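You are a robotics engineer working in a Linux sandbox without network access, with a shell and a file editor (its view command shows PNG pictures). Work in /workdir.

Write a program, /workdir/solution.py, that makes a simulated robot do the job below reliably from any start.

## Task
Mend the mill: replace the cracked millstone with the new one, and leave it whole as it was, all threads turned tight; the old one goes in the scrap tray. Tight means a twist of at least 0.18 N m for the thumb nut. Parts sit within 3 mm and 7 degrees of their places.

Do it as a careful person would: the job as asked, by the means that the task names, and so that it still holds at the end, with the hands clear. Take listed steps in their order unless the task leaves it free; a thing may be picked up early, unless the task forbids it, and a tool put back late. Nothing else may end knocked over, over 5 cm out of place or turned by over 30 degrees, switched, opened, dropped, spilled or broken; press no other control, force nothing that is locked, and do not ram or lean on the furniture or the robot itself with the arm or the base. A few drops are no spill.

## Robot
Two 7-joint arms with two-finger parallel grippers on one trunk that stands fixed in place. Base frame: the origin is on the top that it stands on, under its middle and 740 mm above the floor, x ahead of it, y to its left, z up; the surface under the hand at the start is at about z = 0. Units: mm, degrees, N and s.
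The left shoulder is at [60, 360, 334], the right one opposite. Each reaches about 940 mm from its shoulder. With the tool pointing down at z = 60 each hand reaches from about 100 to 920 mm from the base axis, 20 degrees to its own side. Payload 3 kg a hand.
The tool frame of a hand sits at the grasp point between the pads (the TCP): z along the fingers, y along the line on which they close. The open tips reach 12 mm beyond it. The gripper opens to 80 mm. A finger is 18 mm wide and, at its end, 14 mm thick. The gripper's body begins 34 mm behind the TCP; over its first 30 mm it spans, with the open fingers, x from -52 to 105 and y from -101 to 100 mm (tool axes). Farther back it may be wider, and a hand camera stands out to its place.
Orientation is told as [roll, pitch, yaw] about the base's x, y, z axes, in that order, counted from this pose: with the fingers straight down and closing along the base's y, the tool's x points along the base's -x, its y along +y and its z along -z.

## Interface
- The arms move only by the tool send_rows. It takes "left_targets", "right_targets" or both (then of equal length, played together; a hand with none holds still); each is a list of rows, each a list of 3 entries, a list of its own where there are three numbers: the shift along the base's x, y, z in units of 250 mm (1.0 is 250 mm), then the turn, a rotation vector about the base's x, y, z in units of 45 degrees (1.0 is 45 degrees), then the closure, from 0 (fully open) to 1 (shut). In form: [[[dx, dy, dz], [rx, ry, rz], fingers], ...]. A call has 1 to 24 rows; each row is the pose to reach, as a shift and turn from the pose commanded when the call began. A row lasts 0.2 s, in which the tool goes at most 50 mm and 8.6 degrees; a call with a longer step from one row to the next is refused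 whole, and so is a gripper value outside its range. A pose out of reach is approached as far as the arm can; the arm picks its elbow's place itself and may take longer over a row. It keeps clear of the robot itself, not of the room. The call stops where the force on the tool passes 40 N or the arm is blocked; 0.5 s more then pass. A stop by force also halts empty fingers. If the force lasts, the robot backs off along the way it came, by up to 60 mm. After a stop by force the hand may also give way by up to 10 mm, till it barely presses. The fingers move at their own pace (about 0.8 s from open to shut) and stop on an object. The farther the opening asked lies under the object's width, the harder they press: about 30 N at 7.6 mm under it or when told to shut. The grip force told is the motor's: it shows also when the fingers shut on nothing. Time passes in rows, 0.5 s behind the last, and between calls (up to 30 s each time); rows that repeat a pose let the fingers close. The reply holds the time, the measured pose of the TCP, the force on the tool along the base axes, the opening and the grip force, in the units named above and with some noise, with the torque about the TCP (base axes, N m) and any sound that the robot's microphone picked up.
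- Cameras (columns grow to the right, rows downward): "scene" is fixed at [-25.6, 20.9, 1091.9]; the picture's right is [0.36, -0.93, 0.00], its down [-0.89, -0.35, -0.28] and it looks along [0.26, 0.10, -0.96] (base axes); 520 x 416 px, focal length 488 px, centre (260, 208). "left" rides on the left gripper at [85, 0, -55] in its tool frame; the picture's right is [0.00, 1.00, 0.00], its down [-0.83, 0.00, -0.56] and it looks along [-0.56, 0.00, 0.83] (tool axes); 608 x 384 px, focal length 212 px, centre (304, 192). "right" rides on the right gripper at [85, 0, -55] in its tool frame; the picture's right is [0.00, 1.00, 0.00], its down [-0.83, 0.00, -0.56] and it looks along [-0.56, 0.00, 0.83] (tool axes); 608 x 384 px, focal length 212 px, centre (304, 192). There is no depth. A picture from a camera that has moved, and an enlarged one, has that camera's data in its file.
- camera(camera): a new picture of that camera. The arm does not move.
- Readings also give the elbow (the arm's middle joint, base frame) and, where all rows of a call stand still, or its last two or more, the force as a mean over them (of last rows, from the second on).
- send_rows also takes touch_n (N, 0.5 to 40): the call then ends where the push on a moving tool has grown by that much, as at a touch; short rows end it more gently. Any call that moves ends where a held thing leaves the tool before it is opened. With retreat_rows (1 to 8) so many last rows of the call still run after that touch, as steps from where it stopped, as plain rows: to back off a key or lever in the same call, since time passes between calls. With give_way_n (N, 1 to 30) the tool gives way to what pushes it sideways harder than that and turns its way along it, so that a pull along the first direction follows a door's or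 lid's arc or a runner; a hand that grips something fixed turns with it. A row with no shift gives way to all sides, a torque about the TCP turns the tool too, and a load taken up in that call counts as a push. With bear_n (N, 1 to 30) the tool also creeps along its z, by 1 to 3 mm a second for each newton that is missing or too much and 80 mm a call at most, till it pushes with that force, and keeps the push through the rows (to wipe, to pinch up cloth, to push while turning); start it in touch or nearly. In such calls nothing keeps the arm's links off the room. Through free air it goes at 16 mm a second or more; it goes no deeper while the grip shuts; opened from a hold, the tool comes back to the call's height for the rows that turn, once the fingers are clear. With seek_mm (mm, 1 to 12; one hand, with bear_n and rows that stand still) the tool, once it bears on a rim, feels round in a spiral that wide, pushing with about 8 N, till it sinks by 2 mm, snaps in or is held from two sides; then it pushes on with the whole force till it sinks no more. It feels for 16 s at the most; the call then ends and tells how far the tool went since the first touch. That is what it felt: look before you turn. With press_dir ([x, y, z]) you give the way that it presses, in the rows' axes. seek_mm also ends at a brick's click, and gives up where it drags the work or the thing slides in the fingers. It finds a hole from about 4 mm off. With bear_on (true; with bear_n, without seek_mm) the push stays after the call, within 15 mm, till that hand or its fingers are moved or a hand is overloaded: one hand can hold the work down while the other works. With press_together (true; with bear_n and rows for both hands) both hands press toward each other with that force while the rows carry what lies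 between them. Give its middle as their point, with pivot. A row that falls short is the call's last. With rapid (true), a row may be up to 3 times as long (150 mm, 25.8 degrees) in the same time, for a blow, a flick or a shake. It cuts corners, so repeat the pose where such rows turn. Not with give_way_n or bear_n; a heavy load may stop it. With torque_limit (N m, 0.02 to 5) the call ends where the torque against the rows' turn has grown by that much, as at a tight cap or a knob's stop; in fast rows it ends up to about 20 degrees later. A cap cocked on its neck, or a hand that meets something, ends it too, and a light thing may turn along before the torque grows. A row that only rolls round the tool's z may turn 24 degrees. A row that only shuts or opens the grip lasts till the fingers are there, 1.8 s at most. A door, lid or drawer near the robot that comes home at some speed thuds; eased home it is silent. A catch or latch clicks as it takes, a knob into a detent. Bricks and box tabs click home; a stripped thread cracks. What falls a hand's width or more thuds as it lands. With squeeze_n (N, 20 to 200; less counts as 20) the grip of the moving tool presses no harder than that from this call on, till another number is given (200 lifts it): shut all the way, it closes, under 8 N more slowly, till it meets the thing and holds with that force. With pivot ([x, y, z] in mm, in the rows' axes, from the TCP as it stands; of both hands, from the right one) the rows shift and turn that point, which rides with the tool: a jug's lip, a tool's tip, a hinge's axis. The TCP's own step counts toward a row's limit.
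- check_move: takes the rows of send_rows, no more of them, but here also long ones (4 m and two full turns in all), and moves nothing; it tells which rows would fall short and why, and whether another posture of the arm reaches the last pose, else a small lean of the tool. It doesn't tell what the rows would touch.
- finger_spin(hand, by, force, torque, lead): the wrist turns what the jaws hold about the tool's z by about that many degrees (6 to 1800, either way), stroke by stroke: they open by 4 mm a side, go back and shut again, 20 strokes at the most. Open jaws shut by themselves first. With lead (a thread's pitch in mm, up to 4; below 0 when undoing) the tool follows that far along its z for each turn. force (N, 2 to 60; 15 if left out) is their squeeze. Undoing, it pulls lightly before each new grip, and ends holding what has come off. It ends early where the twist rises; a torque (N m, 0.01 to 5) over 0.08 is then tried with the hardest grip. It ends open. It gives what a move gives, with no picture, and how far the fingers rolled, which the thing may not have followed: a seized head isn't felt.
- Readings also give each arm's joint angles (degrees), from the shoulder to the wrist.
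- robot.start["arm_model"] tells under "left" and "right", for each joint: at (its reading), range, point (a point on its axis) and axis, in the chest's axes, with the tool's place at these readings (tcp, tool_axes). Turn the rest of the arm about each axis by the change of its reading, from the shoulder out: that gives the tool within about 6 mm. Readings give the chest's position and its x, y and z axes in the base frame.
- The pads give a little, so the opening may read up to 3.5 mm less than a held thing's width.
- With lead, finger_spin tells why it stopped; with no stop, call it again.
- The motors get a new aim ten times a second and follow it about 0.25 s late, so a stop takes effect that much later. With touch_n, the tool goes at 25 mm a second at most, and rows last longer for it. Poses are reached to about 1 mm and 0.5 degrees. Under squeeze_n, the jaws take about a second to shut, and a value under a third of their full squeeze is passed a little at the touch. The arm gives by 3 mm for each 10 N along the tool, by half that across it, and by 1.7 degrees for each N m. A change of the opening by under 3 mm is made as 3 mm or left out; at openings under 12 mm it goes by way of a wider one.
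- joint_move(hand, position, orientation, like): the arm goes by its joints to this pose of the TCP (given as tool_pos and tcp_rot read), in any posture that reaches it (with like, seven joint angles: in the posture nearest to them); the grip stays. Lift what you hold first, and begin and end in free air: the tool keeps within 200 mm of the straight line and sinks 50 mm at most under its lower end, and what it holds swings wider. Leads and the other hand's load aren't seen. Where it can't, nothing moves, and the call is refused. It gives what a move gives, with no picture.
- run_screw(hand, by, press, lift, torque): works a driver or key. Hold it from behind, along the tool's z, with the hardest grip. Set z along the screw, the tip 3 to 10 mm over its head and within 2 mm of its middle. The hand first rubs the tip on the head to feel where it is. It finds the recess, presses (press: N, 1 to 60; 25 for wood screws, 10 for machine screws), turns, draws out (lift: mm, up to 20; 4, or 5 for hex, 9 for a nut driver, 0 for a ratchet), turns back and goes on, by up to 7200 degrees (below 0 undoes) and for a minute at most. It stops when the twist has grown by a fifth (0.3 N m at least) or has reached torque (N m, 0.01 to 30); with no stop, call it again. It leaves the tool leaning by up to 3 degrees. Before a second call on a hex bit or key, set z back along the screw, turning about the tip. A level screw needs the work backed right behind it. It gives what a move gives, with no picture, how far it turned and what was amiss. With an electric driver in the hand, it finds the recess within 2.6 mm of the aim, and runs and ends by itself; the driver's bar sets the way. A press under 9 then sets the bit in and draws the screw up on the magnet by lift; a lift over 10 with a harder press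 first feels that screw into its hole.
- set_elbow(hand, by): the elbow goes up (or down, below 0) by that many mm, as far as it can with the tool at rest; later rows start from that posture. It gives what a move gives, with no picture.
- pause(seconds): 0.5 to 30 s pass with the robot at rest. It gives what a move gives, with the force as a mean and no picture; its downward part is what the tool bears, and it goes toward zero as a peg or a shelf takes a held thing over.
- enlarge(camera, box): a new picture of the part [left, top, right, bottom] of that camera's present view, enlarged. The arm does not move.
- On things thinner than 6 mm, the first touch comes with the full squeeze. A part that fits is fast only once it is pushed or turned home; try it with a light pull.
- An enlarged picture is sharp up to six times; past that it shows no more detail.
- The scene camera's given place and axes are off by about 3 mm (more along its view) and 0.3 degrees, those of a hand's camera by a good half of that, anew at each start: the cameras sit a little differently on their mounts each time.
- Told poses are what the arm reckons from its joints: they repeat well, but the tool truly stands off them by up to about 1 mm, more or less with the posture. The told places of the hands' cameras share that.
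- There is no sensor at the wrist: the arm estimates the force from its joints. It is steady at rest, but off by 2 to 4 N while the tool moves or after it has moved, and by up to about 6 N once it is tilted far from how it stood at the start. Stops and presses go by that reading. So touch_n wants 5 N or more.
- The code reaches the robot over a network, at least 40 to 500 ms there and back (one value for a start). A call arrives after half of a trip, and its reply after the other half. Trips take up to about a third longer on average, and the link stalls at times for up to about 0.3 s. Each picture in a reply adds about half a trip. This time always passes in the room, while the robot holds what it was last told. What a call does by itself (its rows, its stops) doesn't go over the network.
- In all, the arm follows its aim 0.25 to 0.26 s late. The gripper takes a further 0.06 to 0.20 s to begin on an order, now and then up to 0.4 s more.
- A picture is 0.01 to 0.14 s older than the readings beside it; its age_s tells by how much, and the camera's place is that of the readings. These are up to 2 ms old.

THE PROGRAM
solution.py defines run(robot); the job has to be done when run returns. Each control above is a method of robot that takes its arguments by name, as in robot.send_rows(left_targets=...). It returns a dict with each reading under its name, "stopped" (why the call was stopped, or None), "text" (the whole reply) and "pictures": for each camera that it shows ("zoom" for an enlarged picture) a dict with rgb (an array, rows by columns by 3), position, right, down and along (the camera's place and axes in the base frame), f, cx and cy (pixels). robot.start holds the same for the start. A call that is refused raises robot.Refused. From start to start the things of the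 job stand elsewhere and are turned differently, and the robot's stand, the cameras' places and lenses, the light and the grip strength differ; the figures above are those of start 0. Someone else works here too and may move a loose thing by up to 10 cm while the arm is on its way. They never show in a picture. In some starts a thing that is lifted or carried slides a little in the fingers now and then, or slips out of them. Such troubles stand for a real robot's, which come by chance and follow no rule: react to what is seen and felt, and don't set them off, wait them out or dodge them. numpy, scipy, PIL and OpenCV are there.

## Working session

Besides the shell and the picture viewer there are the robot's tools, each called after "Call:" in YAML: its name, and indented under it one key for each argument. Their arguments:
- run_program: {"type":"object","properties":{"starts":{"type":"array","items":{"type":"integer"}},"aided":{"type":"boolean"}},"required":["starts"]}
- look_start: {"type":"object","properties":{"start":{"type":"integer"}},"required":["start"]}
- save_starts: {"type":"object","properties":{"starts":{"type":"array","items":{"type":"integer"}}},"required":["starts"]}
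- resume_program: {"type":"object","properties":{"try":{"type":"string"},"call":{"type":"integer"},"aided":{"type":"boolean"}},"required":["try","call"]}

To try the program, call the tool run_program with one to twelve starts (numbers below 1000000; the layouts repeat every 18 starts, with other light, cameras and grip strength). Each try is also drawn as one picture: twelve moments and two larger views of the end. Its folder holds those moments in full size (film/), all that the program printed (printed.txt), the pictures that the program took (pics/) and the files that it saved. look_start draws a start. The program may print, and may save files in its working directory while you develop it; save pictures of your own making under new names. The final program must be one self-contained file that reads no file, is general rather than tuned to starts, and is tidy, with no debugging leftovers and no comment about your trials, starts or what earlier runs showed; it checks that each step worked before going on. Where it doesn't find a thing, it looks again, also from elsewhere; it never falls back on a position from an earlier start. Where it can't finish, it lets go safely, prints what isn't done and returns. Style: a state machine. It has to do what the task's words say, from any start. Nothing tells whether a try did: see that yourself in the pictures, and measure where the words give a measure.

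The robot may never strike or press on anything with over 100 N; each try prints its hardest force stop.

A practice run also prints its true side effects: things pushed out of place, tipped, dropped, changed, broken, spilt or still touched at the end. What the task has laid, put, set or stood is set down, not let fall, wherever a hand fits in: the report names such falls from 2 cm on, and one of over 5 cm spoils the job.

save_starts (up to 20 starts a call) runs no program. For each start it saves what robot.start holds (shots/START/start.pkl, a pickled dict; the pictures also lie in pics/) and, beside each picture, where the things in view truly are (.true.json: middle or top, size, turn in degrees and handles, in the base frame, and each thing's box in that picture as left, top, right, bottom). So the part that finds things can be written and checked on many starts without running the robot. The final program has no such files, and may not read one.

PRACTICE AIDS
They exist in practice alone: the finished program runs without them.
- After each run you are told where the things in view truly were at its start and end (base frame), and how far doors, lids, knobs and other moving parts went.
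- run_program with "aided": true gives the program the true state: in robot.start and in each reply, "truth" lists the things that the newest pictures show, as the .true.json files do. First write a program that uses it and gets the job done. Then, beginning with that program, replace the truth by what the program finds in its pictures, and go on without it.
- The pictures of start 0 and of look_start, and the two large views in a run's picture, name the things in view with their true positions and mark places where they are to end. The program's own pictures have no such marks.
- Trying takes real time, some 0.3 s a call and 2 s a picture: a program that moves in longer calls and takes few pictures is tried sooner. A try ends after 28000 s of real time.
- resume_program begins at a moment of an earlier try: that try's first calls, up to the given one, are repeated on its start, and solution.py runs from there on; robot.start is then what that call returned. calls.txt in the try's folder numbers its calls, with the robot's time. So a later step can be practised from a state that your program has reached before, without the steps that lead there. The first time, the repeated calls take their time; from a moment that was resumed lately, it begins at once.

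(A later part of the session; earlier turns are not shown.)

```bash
    def ease(self, arm, poses, skip=()):
        """For each pose, the lesser of the degrees that the joints and the mm that the forearm have to spare."""
        spare, forearm = arm.postures(poses)
        return np.minimum(spare, np.minimum(self.distance(forearm, skip), self.inside(forearm) + 10).min(1) - 62)

    def rank(self, arm, options, skip=(), least=2):
        """The options that are clear and within the arm's reach, the best first."""
        clear = []
        for option in options:
            first = arm.unwound(option.poses[0])
            if first is not None:
                poses = np.array(option.poses) + first - option.poses[0]
                free = self.clearance(between(poses[0], poses, 25, 15), option.spheres, skip).min()
                if free > least:
                    cost = option.cost + 3 * max(0, 22 - free) + 0.05 * abs(first[3] - arm.aim[3])
                    clear.append(option._replace(cost=cost, poses=poses))
        clear = sorted(clear, key=lambda option: option.cost)[:300]
        if not clear:
            return []
        ease = self.ease(arm, np.array([option.poses[k] for option in clear for k in (0, -1)]), skip).reshape(-1, 2).min(1)
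        costs = [option.cost for option in clear] + 2.5 * np.maximum(0, 25 - ease) + 10 * np.maximum(0, 7 - ease)
        return [clear[k]._replace(cost=costs[k]) for k in np.argsort(costs) if ease[k] > least - 2]

    def routes(self, arm, goal):
        """Clear ways from where the hand is to the goal: the lowest straight one, then some detours."""
        spheres = hand_spheres(max(arm.opening, arm.width))
        if arm.held:
            spheres = np.vstack([spheres, load_spheres(arm.held, arm.grip)])
        start = arm.aim
        needed = min(22, self.clearance(np.array([start, goal]), spheres).min() - 2)
        roomy = [self.poses[MILL]] if MILL in self.poses else []
        for via in [None] + roomy + [shifted(at(arm.shoulder, yaw=50 * arm.side), 420)]:
            for height in (0, 100, 130, 160, 200, 240, 290, 340, 400):
                way = [at(pose, max(pose[2], height), *pose[3:]) for pose in (start, goal)] + [goal]
                if via is not None:
                    way.insert(1, at(via, *(way[0] + way[1])[2:] / 2))
                if self.clearance(between(start, way, 15, 6), spheres).min() >= needed:
                    yield way
                    break


E
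cat > src/25_sight.py <<'E'
# ---------------------------------------------------------------- Sight

# What a camera can see of a thing, in the thing's own frame: points on its edges with the
# way that these run, and points on its faces with their colours.
Marks = namedtuple('Marks', 'points runs faces colours')


class View:
    """A picture from a hand's camera, with the maps that shapes are matched against."""

    def __init__(self, picture, arm, mount):
        self.told = np.array(picture['position']), np.array([picture[axis] for axis in ('right', 'down', 'along')])
        self.f, self.centre = picture['f'], np.array([picture['cx'], picture['cy']]) - 0.5
        self.turned = arm.turned
        self.remount(mount)
        red, green, blue = np.moveaxis(np.log(picture['rgb'].astype(np.float32) + 8), -1, 0)
        self.tone = np.dstack([(red + green + blue) / 3, red - green, green - blue])
        self.likeness = self.sort_colours()
        self.open = self.beside_fingers(arm)
        self.contrasts = {}

    def remount(self, mount):
        """Correct the camera's place by a shift and a turn, given in the frame of the hand's pose."""
        self.position = self.told[0] + self.turned @ mount[:3]
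        self.axes = Rotation.from_rotvec(self.turned @ mount[3:], degrees=True).apply(self.told[1])

    def sort_colours(self):
        """How much each pixel is like each colour, going by how it differs from wood as bright as it."""
        light, warm, yellow = np.moveaxis(cv2.GaussianBlur(self.tone, (0, 0), 0.8), -1, 0)
        redder = warm - 0.33 * yellow - 0.06
        yellower = yellow + 0.5 * (np.maximum(light, 4.2) - 4.85) - 0.42
        wood = ramp(np.abs(yellower), 0.22, 0.12) * ramp(np.abs(redder), 0.1, 0.06)
        green, pale = ramp(redder, -0.08, -0.2), ramp(yellower, -0.06, -0.2)
        return np.array([wood, green, ramp(yellower, 0.06, 0.25), pale * (1 - green) * ramp(redder, 0.03, -0.02),
                         pale * (1 - green) * ramp(light, 4.6, 4.1), pale * ramp(redder, -0.03, 0.02),
                         ramp(redder, 0.06, 0.15), 1 - wood])

    def beside_fingers(self, arm):
        """The mask of the pixels that the hand leaves free."""
        mask = np.zeros(self.tone.shape[:2], np.uint8)
        mask[3:-3, 3:-3] = 1
        around = rotation(at((0, 0), 0, *grid(range(0, 360, 30), range(15, 180, 30)).T))[..., 2]
        for *centre, radius in finger_spheres(arm.width):
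            ball = self.project(place(centre + radius * around, arm.pose))
            cv2.fillConvexPoly(mask, cv2.convexHull(ball.astype(np.int32)), 0)
        return mask

    def project(self, points):
        seen = (points - self.position) @ self.axes.T
        return self.centre + self.f * seen[..., :2] / np.maximum(seen[..., 2:], 1)

    def scale(self, point):
        """Pixels to the mm at a point."""
        return self.f / max(20, (point - self.position) @ self.axes[2])

    def index(self, pixels):
        column, row = np.moveaxis(np.clip(pixels + 0.5, 0, np.array(self.open.shape[::-1]) - 1).astype(int), -1, 0)
        return row, column

    def project_edges(self, marks, poses):
        """Where the edges lie in the picture, and their normals there."""
        pixels = self.project(place(marks.points, poses))
        run = self.project(place(marks.points + 0.1 * marks.runs, poses)) - pixels
        return pixels, run[..., ::-1] * (1, -1) / (length(run)[..., None] + 1e-9)

    def contrast(self, blur, pixels, normals):
        """The squared colour contrast across and along edges with these normals."""
        blur = 1.3 ** np.clip(round(np.log(blur) / np.log(1.3)), 0, 10)
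        if blur not in self.contrasts:
            image = cv2.GaussianBlur(self.tone * np.float32([1, 2, 1.5]), (0, 0), blur) * np.float32(2.5 * blur)
            gy, gx = np.gradient(image, axis=(0, 1))
            self.contrasts[blur] = np.dstack([(gx * gx).sum(-1), (gx * gy).sum(-1), (gy * gy).sum(-1)])
        xx, xy, yy = np.moveaxis(cv2.remap(self.contrasts[blur], pixels.astype(np.float32), None, cv2.INTER_LINEAR), -1, 0)
        nx, ny = np.moveaxis(normals, -1, 0)
        across = xx * nx * nx + 2 * xy * nx * ny + yy * ny * ny
        return across, xx + yy - across

    def evidence(self, marks, poses, tolerance):
        """For each pose: how many edge and face marks the picture bears out, and how many it shows."""
        pixels, normals = self.project_edges(marks, poses)
        across, along = self.contrast(tolerance * self.scale(poses[:, :3].mean(0)), pixels, normals)
        edges, spots = self.open[self.index(pixels)], self.index(self.project(place(marks.faces, poses)))
        faces = self.open[spots]
        return np.array([(edges * (across - along) / (across + along + 0.04)).sum(1), edges.sum(1),
                         (faces * self.likeness[(marks.colours, *spots)]).sum(1), faces.sum(1)])


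def rate(sightings, poses, tolerance):
    """How well the pictures agree with each pose: near 0 for chance, up to 1."""
    scores = []
    for some in np.array_split(poses, len(poses) // 2000 + 1):
        edges, edge_count, faces, face_count = sum(view.evidence(marks, some, tolerance) for view, marks in sightings)
        doubt = 4 + 0.1 * sum(len(marks.points) for _, marks in sightings)
        scores.append(edges / (edge_count + doubt) * (0.5 + 0.5 * faces / (face_count + 2)))
    return np.concatenate(scores)


def snap(sightings, unpack, start, slack, reaches):
    """Draw the edges of a shape onto those of the pictures.

    unpack turns the figures that are sought into a pose; slack is how far each of them is
    likely to be from 0; reaches are the mm within which edges are sought, round by round.
    """
    figures, steps = np.array(start, float), np.linspace(-1, 1, 31)
    for reach in reaches:
        pose, matches = unpack(figures), []
        for view, marks in sightings:
            pixels, normals = view.project_edges(marks, pose)
            scale = view.scale(place(marks.points, pose).mean(0))
            trials = pixels[:, None] + max(reach * scale, 2) * steps[:, None] * normals[:, None]
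            across, along = view.contrast(reach * scale / 5, trials, normals[:, None])
            strength = np.sqrt(np.maximum(across - along, 0))
            best = np.arange(len(pixels)), np.argmax(strength * (1 - 0.5 * steps ** 2), 1)
            weights = strength[best] / (strength[best] + 0.25) * (np.abs(steps[best[1]]) < 1) / max(0.2 * reach * scale, 0.4)
            matches.append((view, marks.points, trials[best], normals * weights[:, None]))

        def misses(trial):
            pose = unpack(trial)
            gaps = np.concatenate([np.sum((view.project(place(points, pose)) - targets) * normals, 1)
                                   for view, points, targets, normals in matches])
            return np.append(np.sign(gaps) * np.sqrt(np.log1p(gaps ** 2)), 2 * trial / slack)

        figures = optimize.least_squares(misses, figures, max_nfev=8, x_scale=slack).x
    return figures


class Eye:
    """Finds the things in the pictures of the hands' cameras."""

    SURE = 0.33
    ZOOM = 608 / 384

    def __init__(self, robot, room):
        self.robot, self.room = robot, room
        self.mounts = {'left': np.zeros(6), 'right': np.zeros(6)}
        self.cameras = {}

    def picture(self, arm):
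        view = View(self.robot.camera(camera=arm.hand)['pictures'][arm.hand], arm, self.mounts[arm.hand])
        self.cameras[arm.hand] = view, arm.pose
        return view

    def zoom(self, arm, name, pose, margin=18):
        """An enlarged picture of a thing; the box is aimed by way of the last whole picture."""
        whole, then = self.cameras[arm.hand]
        points = place(local(place(SHAPES[name].hull, pose), arm.pose), then)
        size, pixels = np.array(whole.open.shape[::-1]), whole.project(points)
        low, high = np.clip([pixels.min(0), pixels.max(0)], 0, size)
        half = np.max((high - low) / 2 / (self.ZOOM, 1)) + margin * whole.scale(points.mean(0))
        half = np.clip(half, size[1] / 12, size[1] / 2) * np.array([self.ZOOM, 1])
        middle = np.clip((low + high) / 2, half, size - half)
        box = [int(round(side)) for side in (*(middle - half), *(middle + half))]
        return View(self.robot.enlarge(camera=arm.hand, box=box)['pictures']['zoom'], arm, self.mounts[arm.hand])

    def marks(self, name, pose, eye, shown):
        """The marks that the thing does not hide from the eye itself, and that pass the test shown."""
        shape, eye = SHAPES[name], local(eye, pose)

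        def visible(points, notes):
            far = length(eye - points)[:, None]
            rays = points[:, None] + (eye - points)[:, None] * np.minimum(np.geomspace(1, 300, 45) / far, 0.8)[..., None]
            keep = (shape.distance(rays).min(1) > -0.15) & shown(place(rays.reshape(-1, 3), pose).reshape(rays.shape))
            return points[keep], notes[keep]

        return Marks(*visible(*shape.edges(eye)), *visible(shape.faces, shape.colours))

    def sightings(self, name, views, pose, load=None):
        """For each view that shows the thing, the marks that nothing else hides."""
        def shown(rays):
            clear = self.room.distance(rays, [name], 0)
            if load and load[0] != name:
                clear = np.minimum(clear, SHAPES[load[0]].distance(local(rays, load[1])) - 2)
            return (clear.min(1) > -0.5) & (view.open[view.index(view.project(rays[:, 0]))] > 0)

        found = []
        for view in views:
            marks = self.marks(name, pose, view.position, shown)
            if len(marks.points) > 8:
                found.append((view, marks))
        return found

    def track(self, name, views, guess, offsets, slack, step, load=None):
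        """The best pose among the offsets from a guess, drawn onto the edges, and its score."""
        def unpack(offset):
            return shifted(guess, *offset.T)

        sightings = self.sightings(name, views, guess, load)
        if not sightings:
            return guess, 0
        offset = offsets[np.argmax(rate(sightings, unpack(offsets), 0.6 * step))]
        for reaches in ((1.5 * step, step), (0.7 * step, 0.5 * step)):
            sightings = self.sightings(name, views, unpack(offset), load)
            if not sightings:
                return guess, 0
            offset = snap(sightings, unpack, offset, np.array(slack), reaches)
        return unpack(offset), rate(sightings, unpack(offset)[None], 0.25 * step)[0]

    def settle(self, name, views, guess, load=None):
        """Track a thing that lies about where and how it is thought to."""
        step = SHAPES[name].spacing / 2 + 0.5
        shifts, level = step * np.arange(-5, 6), upright(guess)
        spins = {NUT: [0], RUNNER: range(-45, 45, 6), NEW: range(-45, 45, 6), OLD: range(-45, 45, 6)}.get(name, [0])
        turns = [0] if level and len(spins) > 1 else np.arange(-4, 5) * min(4, 500 / SHAPES[name].radius)
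        slack = [20, 20, 1 if level else 4, 20 if len(turns) > 1 else 0.01, 0.01 if level else 8, 60 if len(spins) > 1 else 0.01]
        return self.track(name, views, guess, grid(shifts, shifts, [0], turns, [0], spins), slack, step, load)

    def sweep(self, name, views, spots, stances, count):
        """The likeliest poses over the spots; stances are (tilt, spin, height of what it lies on)."""
        shape, poses, scores = SHAPES[name], [], []
        for tilt, spin, height in stances:
            stance = shape.resting(at((0, 0), 0, 0, tilt, spin), height)
            marks = self.marks(name, stance, np.array([0, 0, 2e3]), lambda rays: True)
            marks = Marks(*(part[::len(part) // 50 + 1] for part in marks))
            round_ = tilt % 180 == 0 and name not in (CRANK, TRAY, LEAFLET)
            yaws = [0] if round_ else np.arange(0, 180 if name == TRAY else 360, np.clip(1000 / shape.radius, 5, 20))
            trials = np.vstack([stance + at(spots, yaw=yaw) for yaw in yaws])
            poses.append(trials)
            scores.append(rate([(view, marks) for view in views], trials, shape.spacing / 2 + 1))
        poses, scores, best = np.vstack(poses), np.concatenate(scores), []
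        for _ in range(count):
            best.append(poses[np.argmax(scores)])
            scores[(apart(poses, best[-1]) < shape.radius / 2) & (np.abs(poses - best[-1])[:, 3:].max(1) < 45)] = -1
        return best

    def spots(self, name, middle=None, reach=np.inf):
        """The places on the table where the thing has room to be."""
        step = SHAPES[name].spacing + 2
        spots = at(grid(np.arange(-100, 900, step), np.arange(-700, 800, step)), 10)[:, :3]
        spots = spots[(self.room.inside(spots) > 0) & (True if middle is None else apart(spots, middle) < reach)]
        return spots[self.room.distance(spots, [name]) > 8]

    def locate(self, name, views, spots, stances=((0, 0, 0),), load=None):
        """The best pose of a thing over the spots, and its score."""
        if not len(spots):
            return None, 0
        return max((self.settle(name, views, guess, load) for guess in self.sweep(name, views, spots, stances, 5)),
                   key=lambda found: found[1])
E
cat > dev/t5.py <<'E'
import sys; sys.path.insert(0,'/workdir/dev')
from overlay import *
import time
np.set_printoptions(precision=1,suppress=True,linewidth=200)
S=loadsrc('00_head.py','10_arm.py','20_room.py','25_sight.py')
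class A:
    def __init__(s,l): s.turned=l['turned']; s.pose=np.r_[l['pose'],0][:6]; s.width=l['width']; s.hand=l['hand']
class B:
    def __init__(s,y): s.shoulder=np.array([60,y,334.])
def mk(l,mount=np.zeros(6)):
    pic=load(l['file']); v=S.View(pic,A(l),mount); v.pic=pic; return v
def world(I,i):
    T={'leaflet':tpose(layout(I[0]['start']%18)['leaflet'])}
    for l in I[:i+1]: T.update(truths(l))
    return {k:np.r_[p,0] for k,p in T.items()}
def setup():
    room=S.Room([B(-360),B(360)]); return room,S.Eye(None,room)
if __name__=='__main__':
    ims=[]
    for d in RUNS:
        I=run_items(d); T=world(I,len(I)); T.update(world(I,5)); room,eye=setup(); V=[mk(l) for l in I[:3]]; t=time.time(); out=[]
        for v in V:
            i=v.index(v.project(room.cells())); room.add_bare((v.likeness[0][i]>.5)&(v.open[i]>0))
        for name in ('mill','leaflet','scrap tray','new millstone'):
            sp=eye.spots(name); c=[eye.settle(name,V,g) for g in eye.sweep(name,V,sp,[(0,0,0)],5)]
            p,s=max(c,key=lambda c:c[1]); room.poses[name]=p; e=p-T[name]
            other=max([b for a,b in c if S.apart(a,p)>30],default=0)
            out.append(f"{name[:4]} {s:.2f}/{other:.2f} {S.apart(p,T[name]):.0f} {S.wrap(S.heading(e),{'scrap tray':180,'new millstone':90}.get(name,360)):.0f}")
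        print(d[-11:],' | '.join(out),round(time.time()-t,1),flush=True)
        im=np.dstack([room.bare*120,(room.to_edge>0)*80,0*room.bare]).astype(np.uint8); im=cv2.resize(im,None,fx=2,fy=2,interpolation=0)
        W=S.place([(y,-420*0+0,0) for y in (0,)],T['mill']); a=S.place([(x,420,0) for x in np.arange(-900,900,10)],T['mill'])
        dots(im,((a[:,:2]-room.CORNER)/5)[:,::-1],(0,0,255))
        for k,p in room.poses.items(): dots(im,((S.place(S.SHAPES[k].hull,p)[:,:2]-room.CORNER)/5)[:,::-1],(255,255,255))
        ims.append(im)
    mont(ims,5,'/workdir/m.png')
E
python dev/t5.py
```

```text
/014_start1 mill 0.35/0.13 1 94 | leaf 0.37/0.22 21 -179 | scra 0.62/0.16 2 -0 | new  0.55/0.17 1 -6 20.7
014_start11 mill 0.44/0.13 3 141 | leaf 0.30/0.29 614 1 | scra 0.66/0.17 2 0 | new  0.46/0.00 2 1 20.4
014_start14 mill 0.35/0.11 2 74 | leaf 0.38/0.26 15 -180 | scra 0.63/0.26 3 -0 | new  0.58/0.12 2 10 17.9
/014_start3 mill 0.36/0.12 2 121 | leaf 0.35/0.29 19 180 | scra 0.60/0.13 4 -0 | new  0.56/0.10 1 10 18.9
/014_start8 mill 0.33/0.13 2 96 | leaf 0.41/0.29 12 -180 | scra 0.64/0.00 4 -0 | new  0.26/0.15 2 9 14.9
017_start18 mill 0.39/0.15 3 91 | leaf 0.55/0.35 1160 -94 | scra 0.54/0.20 2 -0 | new  0.55/0.13 4 -2 20.0
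017_start20 mill 0.40/0.13 3 84 | leaf 0.31/0.07 16 176 | scra 0.51/0.25 3 -1 | new  0.55/0.17 3 3 18.4
017_start22 mill 0.39/0.11 1 91 | leaf 0.37/0.29 12 -178 | scra 0.50/0.00 1 1 | new  0.57/0.21 1 0 19.5
017_start23 mill 0.36/0.14 2 109 | leaf 0.37/0.31 1 180 | scra 0.57/0.22 6 -0 | new  0.61/0.35 1 -5 17.5
017_start24 mill 0.39/0.14 0 87 | leaf 0.30/0.23 12 179 | scra 0.67/0.00 2 -0 | new  0.59/0.13 0 1 17.1
017_start25 mill 0.39/0.12 1 84 | leaf 0.21/0.17 708 3 | scra 0.52/0.23 2 -0 | new  0.38/0.15 2 5 19.8
017_start26 mill 0.33/0.13 1 75 | leaf 0.45/0.28 15 -180 | scra 0.62/0.14 1 0 | new  0.40/0.33 555 29 15.1
017_start27 mill 0.41/0.10 2 97 | leaf 0.29/0.26 7 178 | scra 0.61/0.00 0 0 | new  0.51/0.10 3 1 18.3
017_start29 mill 0.42/0.13 0 134 | leaf 0.31/0.15 14 179 | scra 0.66/0.30 1 -0 | new  0.57/0.00 2 -4 15.9
017_start31 mill 0.40/0.14 1 117 | leaf 0.28/0.18 15 180 | scra 0.55/0.14 3 -0 | new  0.56/0.18 1 -2 16.1
017_start33 mill 0.38/0.13 1 103 | leaf 0.41/0.28 13 -180 | scra 0.61/0.16 3 1 | new  0.45/0.11 2 -4 17.4
017_start35 mill 0.40/0.14 2 92 | leaf 0.33/0.18 15 179 | scra 0.68/0.28 3 -1 | new  0.66/0.16 3 1 19.1
```

```bash
cd /workdir; ls; ls src dev old; wc -l src/*; cat src/00_head.py
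```

```text
__pycache__
build.sh
dev
m.png
m0.png
m1.png
old
pics
runs
shots
solution.py
src
start0
tab.py
dev:
base.py
cal.pkl
col.pkl
data.py
dbg1.py
dbg2.py
dbg3.py
fitlib.py
kin.py
layouts.py
mock.py
mont.py
overlay.py
t1.py
t2.py
t3.py
t4.py
t5.py
util.py

old:
00_head.py
10_arm.py
20_room.py
30_aided.py
40_job.py
probe.py
resume.py

src:
00_head.py
10_arm.py
20_room.py
25_sight.py
30_aided.py
40_job.py
probe.py
resume.py
  264 src/00_head.py
  151 src/10_arm.py
  128 src/20_room.py
  237 src/25_sight.py
   89 src/30_aided.py
  491 src/40_job.py
   18 src/probe.py
    9 src/resume.py
 1387 total
"""Mend the poppy seed mill: swap the cracked millstone for the new one.

The right arm does the work.  It finds every thing by fitting its shape to the pictures of
the hand's camera, and plans each move against the shapes that it has found.

Lengths are in mm and angles in degrees, in the base frame.  A pose, of a hand or of a thing,
is the array (x, y, z, yaw, tilt, spin): a turn by spin about z, by tilt about y, then by yaw
about z.  A thing's origin lies on its axis, at its underside.  A hand has no spin.
"""
import itertools
from collections import namedtuple

import cv2
import numpy as np
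from scipy import ndimage, optimize
from scipy.spatial.transform import Rotation


class Trouble(Exception):
    """A step did not work; the state machine takes stock and tries again."""


# ---------------------------------------------------------------- Geometry

def wrap(angle, period=360):
    return (np.asarray(angle) + period / 2) % period - period / 2


def bearing(v):
    return np.degrees(np.arctan2(v[..., 1], v[..., 0]))


def length(v):
    return np.linalg.norm(v, axis=-1)


def apart(a, b):
    """The level distance between two places."""
    return length(a[..., :2] - b[..., :2])


def ramp(value, low, high):
    return np.clip((value - low) / (high - low), 0, 1)


def grid(*axes):
    """All combinations of the values, one to a row."""
    return np.stack(np.meshgrid(*axes, indexing='ij'), -1).reshape(-1, len(axes)).astype(float)


def at(xy, z=0., yaw=0., tilt=0., spin=0.):
    """A pose, or many, from its figures."""
    xy = np.asarray(xy, float)
    return np.stack(np.broadcast_arrays(xy[..., 0], xy[..., 1], z, yaw, tilt, spin), -1)


def shifted(pose, ahead=0., aside=0., up=0., turn=0., lean=0., spin=0.):
    """The pose moved along its own heading, across it and upward, then turned."""
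    c, s = np.cos(np.radians(pose[..., 3])), np.sin(np.radians(pose[..., 3]))
    return pose + np.stack(np.broadcast_arrays(c * ahead - s * aside, s * ahead + c * aside, up, turn, lean, spin), -1)


def rotation(pose):
    angles = np.radians(np.moveaxis(pose[..., 3:], -1, 0))
    (c, ct, cs), (s, st, ss) = np.cos(angles), np.sin(angles)
    rows = [c * ct * cs - s * ss, -c * ct * ss - s * cs, c * st,
            s * ct * cs + c * ss, c * cs - s * ct * ss, s * st,
            -st * cs, st * ss, ct]
    return np.stack(rows, -1).reshape(pose.shape[:-1] + (3, 3))


def place(points, pose):
    """Points of a thing's own frame in the base frame, for one pose or many."""
    return np.asarray(points, float) @ rotation(pose).swapaxes(-1, -2) + pose[..., None, :3]


def local(points, pose):
    """Points of the base frame in a thing's own frame."""
    return (points - pose[:3]) @ rotation(pose)


def heading(pose):
    """Where the x of an upright thing points."""
    return pose[..., 3] + pose[..., 5]


def upright(pose):
    return abs(wrap(pose[4])) < 7


def between(start, waypoints, step, turn):
    """Evenly spaced poses from start through the waypoints."""
    poses = []
    for goal in waypoints:
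        way = goal - start
        n = int(np.ceil(max(length(way[:3]) / step, length(way[3:]) / turn, 1e-6)))
        poses += [start + way * (i + 1) / n for i in range(n)]
        start = goal
    return np.array(poses)


def outside(a, b):
    """The distance from a corner, given those from its two faces."""
    return np.hypot(np.maximum(a, 0), np.maximum(b, 0)) + np.minimum(np.maximum(a, b), 0)


class Solid(namedtuple('Solid', 'colour x bottom top low high')):
    """A body between two level sections (y, half length, half width, rounding).

    Without a colour it is a hollow: open at the top, and right through if it begins at 0.
    """

    def section(self, z):
        share = ramp(z, self.bottom, self.top)
        return [low + (high - low) * share if high != low else low for low, high in zip(self.low, self.high)]

    def distance(self, points):
        x, y, z = np.moveaxis(points, -1, 0)
        middle, along, across, radius = self.section(z)
        slant = np.hypot(1, np.abs(np.subtract(self.high, self.low)).sum() / (self.top - self.bottom))
        side = (outside(np.abs(x - self.x) - along, np.abs(y - middle) - across) - radius) / slant
        if self.colour:
            return outside(side, np.maximum(self.bottom - z, z - self.top))
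        return outside(side, self.bottom - z) if self.bottom else side

    def rim(self, z, spacing, inset=0.):
        """Evenly spaced points round the section at a height, and the way that the rim runs at each."""
        middle, along, across, radius = self.section(z)
        angles = np.radians(np.arange(0.5, 361))
        ring = np.stack([np.cos(angles), np.sin(angles)], 1)
        ring = (np.sign(ring) * (along, across) + radius * ring) * (1 - inset) + (self.x, middle)
        run = np.append(0, np.cumsum(length(np.diff(ring, axis=0))))
        count = max(8, int(run[-1] / spacing))
        stops = (np.arange(count) + 0.5) * run[-1] / count
        points, ahead = (np.stack([np.interp(stop, run, ring[:, 0]), np.interp(stop, run, ring[:, 1]), 0 * stop + z], 1)
                         for stop in (stops, stops + 0.1))
        return points, (ahead - points) * 10


def drum(colour, radius, bottom, top, x=0, top_radius=None):
    return Solid(colour, x, bottom, top, (0, 0, 0, radius), (0, 0, 0, top_radius or radius))


def block(colour, along, across, bottom, top, x=0, y=0):
    return Solid(colour, x, bottom, top, (y, along / 2, across / 2, 0), (y, along / 2, across / 2, 0))


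class Shape:
    """A thing made of solids, which are added and hollowed out in their order."""

    def __init__(self, spacing, *solids):
        self.spacing, self.solids = spacing, solids
        self.rims, self.runs = self.on_surface([solid.rim(z, spacing) for solid in solids for z in (solid.bottom, solid.top)])
        self.faces, self.colours = self.on_surface([face for solid in solids for face in self.faces_of(solid)])
        self.rings = [[solid.rim(z, spacing / 6)[0] for z in (solid.bottom, solid.top)] for solid in solids if solid.colour]
        self.hull = np.vstack([solid.rim(z, 12)[0] for solid in solids if solid.colour for z in (solid.bottom, solid.top)])
        self.middle = (self.rims.min(0) + self.rims.max(0)) / 2
        self.radius = length(self.rims - self.middle).max()

    def faces_of(self, solid):
        rings = list(itertools.product((solid.bottom, solid.top), (0.2, 0.45)))
        for z, inset in rings + [((solid.bottom + solid.top) / 2, 0)] * bool(solid.colour):
            points, _ = solid.rim(z, 2 * self.spacing, inset)
            yield points, np.full(len(points), solid.colour or self.solids[0].colour)

    def on_surface(self, samples):
        points, notes = map(np.concatenate, zip(*samples))
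        real = np.abs(self.distance(points)) < 0.3
        return points[real], notes[real]

    def distance(self, points):
        nearest = np.inf
        for solid in self.solids:
            gap = solid.distance(points)
            nearest = np.minimum(nearest, gap) if solid.colour else np.maximum(nearest, -gap)
        return nearest

    def edges(self, eye):
        """Points on the rims and on the flanks that bound the solids as seen from the eye, and their runs."""
        points, runs = [self.rims], [self.runs]
        for (low, high), pick in itertools.product(self.rings, (np.argmin, np.argmax)):
            toward = bearing(low.mean(0) - eye)
            foot, head = (ring[pick(wrap(bearing(ring - eye) - toward))] for ring in (low, high))
            count = int(length(head - foot) / self.spacing)
            if count and apart(head, foot) < 0.6 * (head - foot)[2]:
                points.append(foot + (head - foot) * (np.arange(count)[:, None] + 0.5) / count)
                runs.append(np.tile((head - foot) / length(head - foot), (count, 1)))
        return np.vstack(points), np.vstack(runs)

    def resting(self, poses, height=0.):
        """The poses, raised or lowered till the thing touches a level surface."""
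        return shifted(poses, up=height - place(self.hull, poses)[..., 2].min(-1))


# ---------------------------------------------------------------- The things of the job

NUT, CRANK, RUNNER, OLD, NEW = 'thumb nut', 'crank', 'runner stone', 'cracked millstone', 'new millstone'
MILL, SPINDLE, TRAY, LEAFLET = 'mill', 'spindle', 'scrap tray', 'leaflet'
WOOD, GREEN, BRASS, GREY, BLACK, BROWN, RUSSET, DULL = range(8)

SPINDLE_TOP, PAN_FLOOR, TRAY_FLOOR = 150, 48.6, 4
PITCH = 1.25            # of the spindle's thread
THREAD = 7.4            # how far the nut travels on it
TWIST = 0.3             # N m that the nut is tightened with
STONE_TILT = 45         # lean of the hand that lets the spindle pass between palm and camera

PAN = Shape(6, drum(GREEN, 65, 0, 14), drum(GREEN, 45, 14, 44), drum(GREEN, 70.6, 44, 59.5),
            block(GREEN, 25, 28, 45, 57, y=-79), block(None, 20, 34, 48, 60, y=-79),
            drum(None, 66, PAN_FLOOR, 59.5, top_radius=67.1))
SHAPES = {
    MILL: Shape(6, *PAN.solids, drum(GREEN, 21, 48, 64), drum(DULL, 4, 64, SPINDLE_TOP - 0.5)),
    OLD: Shape(3, drum(BROWN, 29, 0, 16), block(None, 16.5, 16.5, 0, 16)),
    NEW: Shape(3, drum(GREY, 29, 0, 16), block(None, 16.5, 16.5, 0, 16)),
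    RUNNER: Shape(3, drum(DULL, 29, 0, 16), drum(DULL, 22, 16, 35, top_radius=29), drum(None, 20.5, 16.5, 35, top_radius=27.5),
                  drum(BRASS, 11, 16, 40), block(BRASS, 14, 14, 40, 53), drum(None, 4.5, 0, 53)),
    CRANK: Shape(3, drum(BLACK, 14.8, 0, 13.6), block(BLACK, 76, 13, 0, 8, x=50), drum(RUSSET, 11, 12, 40, x=82),
                 block(None, 15, 15, 0, 13.6)),
    NUT: Shape(2, drum(BRASS, 12, 0, 8), drum(BRASS, 14.7, 8, 22), drum(None, 4.2, 0, 22)),
    TRAY: Shape(8, Solid(DULL, 0, 0, 29, (0, 58, 43, 10), (0, 58, 43, 12)),
                Solid(None, 0, TRAY_FLOOR, 29, (0, 53, 40, 9), (0, 58, 43, 9.5))),
    LEAFLET: Shape(16, Solid(DULL, 0, 0, 257, (0, 211, 96, 0), (-47, 211, 1, 0))),
}

# seat: height of the underside on the mill; grasp: height of the TCP over the underside;
# width: across the jaws; period: turn after which the part fits again (0: any turn).
Part = namedtuple('Part', 'seat grasp width period')
PARTS = {
    OLD: Part(64, 16.5, 58, 90),
    NEW: Part(64, 16.5, 58, 90),
    RUNNER: Part(80, 54, 14, 90),
    CRANK: Part(120, 14.5, 30, 360),
    NUT: Part(134, 21, 30, 0),
}


class Grip(namedtuple('Grip', 'ahead aside up spin tilt width')):
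    """How a part sits in the hand: the hand's offset and lean when the part is level."""

    @classmethod
    def of(cls, hand, part, width):
        """From the poses of hand and part, which share their yaw."""
        return cls(*local(hand[:3], at(part, *part[2:5])), part[5], hand[4] - part[4], width)

    @property
    def opening(self):
        """Of the jaws on the way in."""
        return min(80, self.width + 22)

    def hand_pose(self, part):
        frame = at(part, part[2], heading(part) - self.spin, part[4])
        point = place([self[:3]], frame)[0]
        return at(point, point[2], frame[3], part[4] + self.tilt)

    def part_pose(self, hand):
        frame = shifted(hand, lean=-self.tilt)
        point = place([np.negative(self[:3])], frame)[0]
        return at(point, point[2], frame[3], frame[4], self.spin)


def plain_grip(name, spin, tilt=0):
    """The grip that puts the middle of the pads on an upright part."""
    return Grip(4 * np.sin(np.radians(tilt)), 0, PARTS[name].grasp, spin, tilt, PARTS[name].width)
```

```bash
cd /workdir; cat src/10_arm.py src/20_room.py
```

```text
# ---------------------------------------------------------------- The arm

class Arm:
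    """One arm: its readings, its kinematics and its straight moves."""

    DOWN = np.diag([-1., 1., -1.])

    def __init__(self, robot, hand):
        self.robot, self.hand = robot, hand
        self.side = 1 if hand == 'right' else -1
        model, chest = robot.start['arm_model'][hand], np.array(robot.start['chest position'])
        self.rest, self.limits = np.array(model['at']), np.array(model['range'])
        self.pivots, self.axes = np.array(model['point']) + chest, np.array(model['axis'])
        self.axes /= length(self.axes)[:, None]
        self.rest_tcp = np.array(model['tcp']) + chest
        self.rest_axes = Rotation.from_matrix(np.array(model['tool_axes']).T).as_matrix()
        self.shoulder = self.pivots[0]
        self.opening = 80.
        self.held = self.grip = None
        self.read(robot.start)

    def read(self, reply, aim=None):
        """Take in a reply; the aim is kept as the commanded pose where the arm reached it."""
        self.stopped = reply['stopped'] or ''
        self.width = reply[self.hand + '_width']
        position = np.array(reply[self.hand + '_tool_pos'])
        self.turned = Rotation.from_euler('xyz', reply[self.hand + '_tcp_rot'], degrees=True).as_matrix()
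        wound = self.azimuth(position) - self.side * reply[self.hand + '_joint angles'][6]
        yaw = wound + wrap(bearing(self.turned[:, 1]) - 90 - wound)
        self.pose = at(position, position[2], yaw, np.degrees(np.arctan2(-self.turned[2, 0], self.turned[2, 2])))
        self.arrived = aim is not None and not self.stopped and self.near(aim)
        self.aim, self.aim_turned = (aim, rotation(aim)) if self.arrived else (self.pose, self.turned)

    def near(self, pose):
        miss = self.pose - pose
        return length(miss[:3]) < 3.5 and length(miss[3:]) < 2.5

    def holds(self):
        return bool(self.held) and self.width > self.grip.width - 4.5 and 'left the tool' not in self.stopped

    def azimuth(self, point):
        return bearing(point[..., :2] - self.shoulder[:2])

    def unwound(self, pose):
        """The pose with its yaw counted within the wrist's range, or None."""
        middle = self.azimuth(pose) + self.side * 45
        off = wrap(pose[3] - middle)
        return at(pose, pose[2], middle + off, pose[4]) if abs(off) < 170 else None

    def rows(self, poses):
        rows, last = [], np.zeros(3)
        for pose in poses:
            turn = Rotation.from_matrix(rotation(pose) @ self.aim_turned.T).as_rotvec(degrees=True)
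            if turn @ last < -90 ** 2 / 2:
                turn *= 1 - 360 / length(turn)
            rows.append([((pose[:3] - self.aim[:3]) / 250).tolist(), (turn / 45).tolist(), 1 - self.opening / 80])
            last = turn
        return {self.hand + '_targets': rows}

    def send(self, poses, **options):
        self.read(self.robot.send_rows(**self.rows(poses), **options), poses[-1])
        if self.held and not self.holds():
            raise Trouble(f'the {self.held} slipped out of the fingers')
        return self.arrived

    def move(self, *waypoints, step=45, turn=8, **options):
        """Go through the waypoints; False where a stop came first or the arm fell short."""
        poses = between(self.aim, waypoints, step, turn)
        return all(self.send(part, **options) for part in np.array_split(poses, (len(poses) + 23) // 24))

    def go(self, *waypoints, **options):
        """Go through free air, and take out what a touch has left between aim and pose."""
        self.move(*waypoints, **options)
        if not self.stopped and 1.2 < length((self.pose - waypoints[-1])[:3]) < 12:
            self.aim, self.aim_turned = self.pose, self.turned
            self.move(waypoints[-1])
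        if not (self.arrived and self.near(waypoints[-1])):
            raise Trouble(f'the {self.hand} hand did not get through: {self.stopped or "it fell short"}')

    def feel(self, *waypoints, force=7):
        """Creep through the waypoints; True where the hand touched something."""
        return not self.move(*waypoints, step=4, turn=4, touch_n=force)

    def jaws(self, opening):
        self.opening = float(np.clip(opening, 0, 80))
        self.send([self.aim])

    def release(self):
        self.held = self.grip = None
        self.jaws(self.width + 14)

    def can_follow(self, waypoints):
        try:
            reply = self.robot.check_move(**self.rows(between(self.aim, waypoints, 400, 45)))
        except self.robot.Refused:
            return False
        return not any('fall short' in key for key in reply)

    def forward(self, joints):
        """TCP, tool axes and the joints' points and axes, for many postures at once."""
        turned, shift = np.tile(np.eye(3), (len(joints), 1, 1)), np.zeros((len(joints), 3))
        points, axes = [], []
        for pivot, axis, angle in zip(self.pivots, self.axes, np.radians(joints - self.rest).T):
            points.append(turned @ pivot + shift)
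            axes.append(turned @ axis)
            k, angle = np.cross(np.eye(3), axis), angle[:, None, None]
            turned = turned @ (np.eye(3) + np.sin(angle) * k + (1 - np.cos(angle)) * k @ k)
            shift = points[-1] - turned @ pivot
        return turned @ self.rest_tcp + shift, turned @ self.rest_axes, np.stack(points, 1), np.stack(axes, 1)

    def postures(self, poses):
        """For each pose: how many degrees the joints have to spare, and points along the forearm."""
        azimuth = self.azimuth(poses)
        joints = np.tile([0., 15, 10, 120, 0, 70, 0], (len(poses), 1))
        joints[:, 0], joints[:, 6] = self.side * azimuth - 10, self.side * (azimuth - poses[:, 3])
        low, high = self.limits.T
        for k in range(45):
            tcp, tool, points, axes = self.forward(joints)
            twist = Rotation.from_matrix(rotation(poses) @ self.DOWN @ tool.swapaxes(1, 2)).as_rotvec()
            miss = np.concatenate([(poses[:, :3] - tcp) / 300, twist], 1)[..., None]
            jacobian = np.concatenate([np.cross(axes, tcp[:, None] - points) / 300, axes], 2).swapaxes(1, 2)
            inverse = jacobian.swapaxes(1, 2) @ np.linalg.inv(jacobian @ jacobian.swapaxes(1, 2) + 2e-3 * np.eye(6))
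            centring = -0.3 * (k < 35) * ((2 * joints - low - high) / (high - low))[..., None] ** 5
            change = (inverse @ (miss - jacobian @ centring) + centring)[..., 0]
            change /= np.maximum(1, np.abs(change).max(1, keepdims=True) / 0.4)
            joints = np.clip(joints + np.degrees(change), low + 1, high - 1)
        spare = np.minimum(np.minimum(joints - low, high - joints).min(1), joints[:, 3] - 28)
        spare[length(miss[..., 0]) > 0.005] = -1
        along = np.linspace(0, 0.5, 3)[:, None]
        return spare, points[:, None, 5] * (1 - along) + points[:, None, 3] * along


def finger_spheres(opening):
    """Spheres (x, y, z, radius) that cover fingers and palm, in the frame of the hand's pose."""
    fingers = [(0, side * (opening / 2 + out), z, radius) for side in (-1, 1)
               for out, z, radius in ((8, -5, 10), (8, 3, 10), (11, 13, 11), (15, 24, 13), (19, 36, 14))]
    return np.array(fingers + [(0, y, 52, 19) for y in np.linspace(-85, 85, 11)])


def hand_spheres(opening):
    """The same for the whole hand, with its camera and the wrist."""
    body = [(0, y, 82, 28) for y in np.linspace(-76, 76, 6)]
    rest = [(37, 0, 61, 22), (-93, 0, 66, 25), (-55, 0, 82, 16), (0, 0, 135, 48), (0, 0, 180, 50), (0, 0, 225, 50)]
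    return np.vstack([finger_spheres(opening), body, rest])


def load_spheres(name, grip):
    """Points on a held part, as spheres without a radius."""
    return np.pad(place(SHAPES[name].hull, grip.part_pose(np.zeros(6))), ((0, 0), (0, 1)))


# ---------------------------------------------------------------- What stands where

# poses: from a pose in free air to the pose of the work; spheres: the hand and its load.
Option = namedtuple('Option', 'cost poses spheres grip')


class Room:
    """The poses of the things, and how much room a hand has among them."""

    CELL, CORNER, CELLS = 10, np.array([-300, -800]), (130, 170)
    ARM_BASE = Shape(40, drum(DULL, 88, 0, 400))
    POLE = Shape(40, drum(BLACK, 62, 0, 70, x=-10), drum(BLACK, 45, 0, 1100, x=-10))

    def __init__(self, arms):
        self.fixtures = [(self.ARM_BASE, at(arm.shoulder)) for arm in arms] + [(self.POLE, np.zeros(6))]
        self.poses = {}
        self.headings = dict.fromkeys(PARTS, 0.)
        self.bare = np.zeros(self.CELLS, bool)
        self.to_edge = np.full(self.CELLS, 1e3)

    def cells(self):
        return at(self.CORNER + self.CELL * np.stack(np.indices(self.CELLS), -1))[..., :3]

    def add_bare(self, seen):
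        """Note where bare table was seen; a hand stays within its outline, clear of the walls."""
        self.bare |= ndimage.binary_opening(seen, iterations=2)
        labels, count = ndimage.label(self.bare)
        if count:
            largest = np.argwhere(labels == 1 + np.argmax(np.bincount(labels.ravel())[1:]))
            outline = np.zeros(self.CELLS, np.uint8)
            cv2.fillConvexPoly(outline, cv2.convexHull(largest[:, ::-1].astype(np.int32)), 1)
            self.to_edge = self.CELL * ndimage.distance_transform_edt(outline)

    def inside(self, points):
        """How far the points lie within the table's outline."""
        index = np.clip(np.round((points[..., :2] - self.CORNER) / self.CELL).astype(int), 0, np.array(self.CELLS) - 1)
        return self.to_edge[index[..., 0], index[..., 1]]

    def seat(self, name, turn=0.):
        """The pose of a part on the mill, turned as it was found there."""
        mill = self.poses[MILL]
        return at(mill, PARTS[name].seat, mill[3] + self.headings[name] + turn)

    def stack(self):
        """The parts that the spindle runs through, from the bottom up."""
        names = [name for name, pose in self.poses.items()
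                 if name in PARTS and apart(pose, self.poses[MILL]) < 12 and 55 < pose[2] < SPINDLE_TOP and abs(pose[4]) < 45]
        return sorted(names, key=lambda name: self.poses[name][2])

    def seated(self, name):
        pose, seat = self.poses[name], self.seat(name)
        askew = name != NUT and abs(wrap(heading(pose) - heading(seat), PARTS[name].period)) > 5
        return apart(pose, seat) < 3 and -3 < pose[2] - seat[2] < 3 + THREAD * (name == NUT) and upright(pose) and not askew

    def on_table(self, name):
        pose = self.poses[name]
        return upright(pose) and pose[2] < 3

    def scrapped(self):
        pose = self.poses[OLD]
        middle = local(place([SHAPES[OLD].middle], pose)[0], self.poses[TRAY])
        return np.all(np.abs(middle) < (45, 30, 18))

    def move_mill(self, pose):
        for name in self.stack():
            self.poses[name] = self.poses[name] + at(pose - self.poses[MILL])
        self.poses[MILL] = pose

    def distance(self, points, skip=(), reach=90):
        """From each point to the nearest thing; exact where that is within reach."""
        things = [(PAN if name == MILL and SPINDLE in skip else SHAPES[name], pose)
                  for name, pose in self.poses.items() if name not in skip]
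        nearest = np.full(points.shape[:-1], 1e3)
        for shape, pose in things + self.fixtures:
            gap = length(points - place([shape.middle], pose)[0]) - shape.radius
            close = gap < reach
            if close.any():
                gap[close] = shape.distance(local(points[close], pose))
            nearest = np.minimum(nearest, gap)
        return nearest

    def clearance(self, poses, spheres, skip=()):
        """For each pose, the gap between the spheres and all else; fingers and load may near the table."""
        points, radii = place(spheres[:, :3], poses), spheres[:, 3]
        over_table = np.where((spheres[:, 2] > 30) & (radii > 0), points[..., 2], 1e3)
        return (np.min([self.distance(points, skip), self.inside(points), over_table], 0) - radii).min(-1)

    def ease(self, arm, poses, skip=()):
        """For each pose, the lesser of the degrees that the joints and the mm that the forearm have to spare."""
        spare, forearm = arm.postures(poses)
        return np.minimum(spare, np.minimum(self.distance(forearm, skip), self.inside(forearm) + 10).min(1) - 62)

    def rank(self, arm, options, skip=(), least=2):
        """The options that are clear and within the arm's reach, the best first."""
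        clear = []
        for option in options:
            first = arm.unwound(option.poses[0])
            if first is not None:
                poses = np.array(option.poses) + first - option.poses[0]
                free = self.clearance(between(poses[0], poses, 25, 15), option.spheres, skip).min()
                if free > least:
                    cost = option.cost + 3 * max(0, 22 - free) + 0.05 * abs(first[3] - arm.aim[3])
                    clear.append(option._replace(cost=cost, poses=poses))
        clear = sorted(clear, key=lambda option: option.cost)[:300]
        if not clear:
            return []
        ease = self.ease(arm, np.array([option.poses[k] for option in clear for k in (0, -1)]), skip).reshape(-1, 2).min(1)
        costs = [option.cost for option in clear] + 2.5 * np.maximum(0, 25 - ease) + 10 * np.maximum(0, 7 - ease)
        return [clear[k]._replace(cost=costs[k]) for k in np.argsort(costs) if ease[k] > least - 2]

    def routes(self, arm, goal):
        """Clear ways from where the hand is to the goal: the lowest straight one, then some detours."""
        spheres = hand_spheres(max(arm.opening, arm.width))
        if arm.held:
            spheres = np.vstack([spheres, load_spheres(arm.held, arm.grip)])
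        start = arm.aim
        needed = min(22, self.clearance(np.array([start, goal]), spheres).min() - 2)
        roomy = [self.poses[MILL]] if MILL in self.poses else []
        for via in [None] + roomy + [shifted(at(arm.shoulder, yaw=50 * arm.side), 420)]:
            for height in (0, 100, 130, 160, 200, 240, 290, 340, 400):
                way = [at(pose, max(pose[2], height), *pose[3:]) for pose in (start, goal)] + [goal]
                if via is not None:
                    way.insert(1, at(via, *(way[0] + way[1])[2:] / 2))
                if self.clearance(between(start, way, 15, 6), spheres).min() >= needed:
                    yield way
                    break
```

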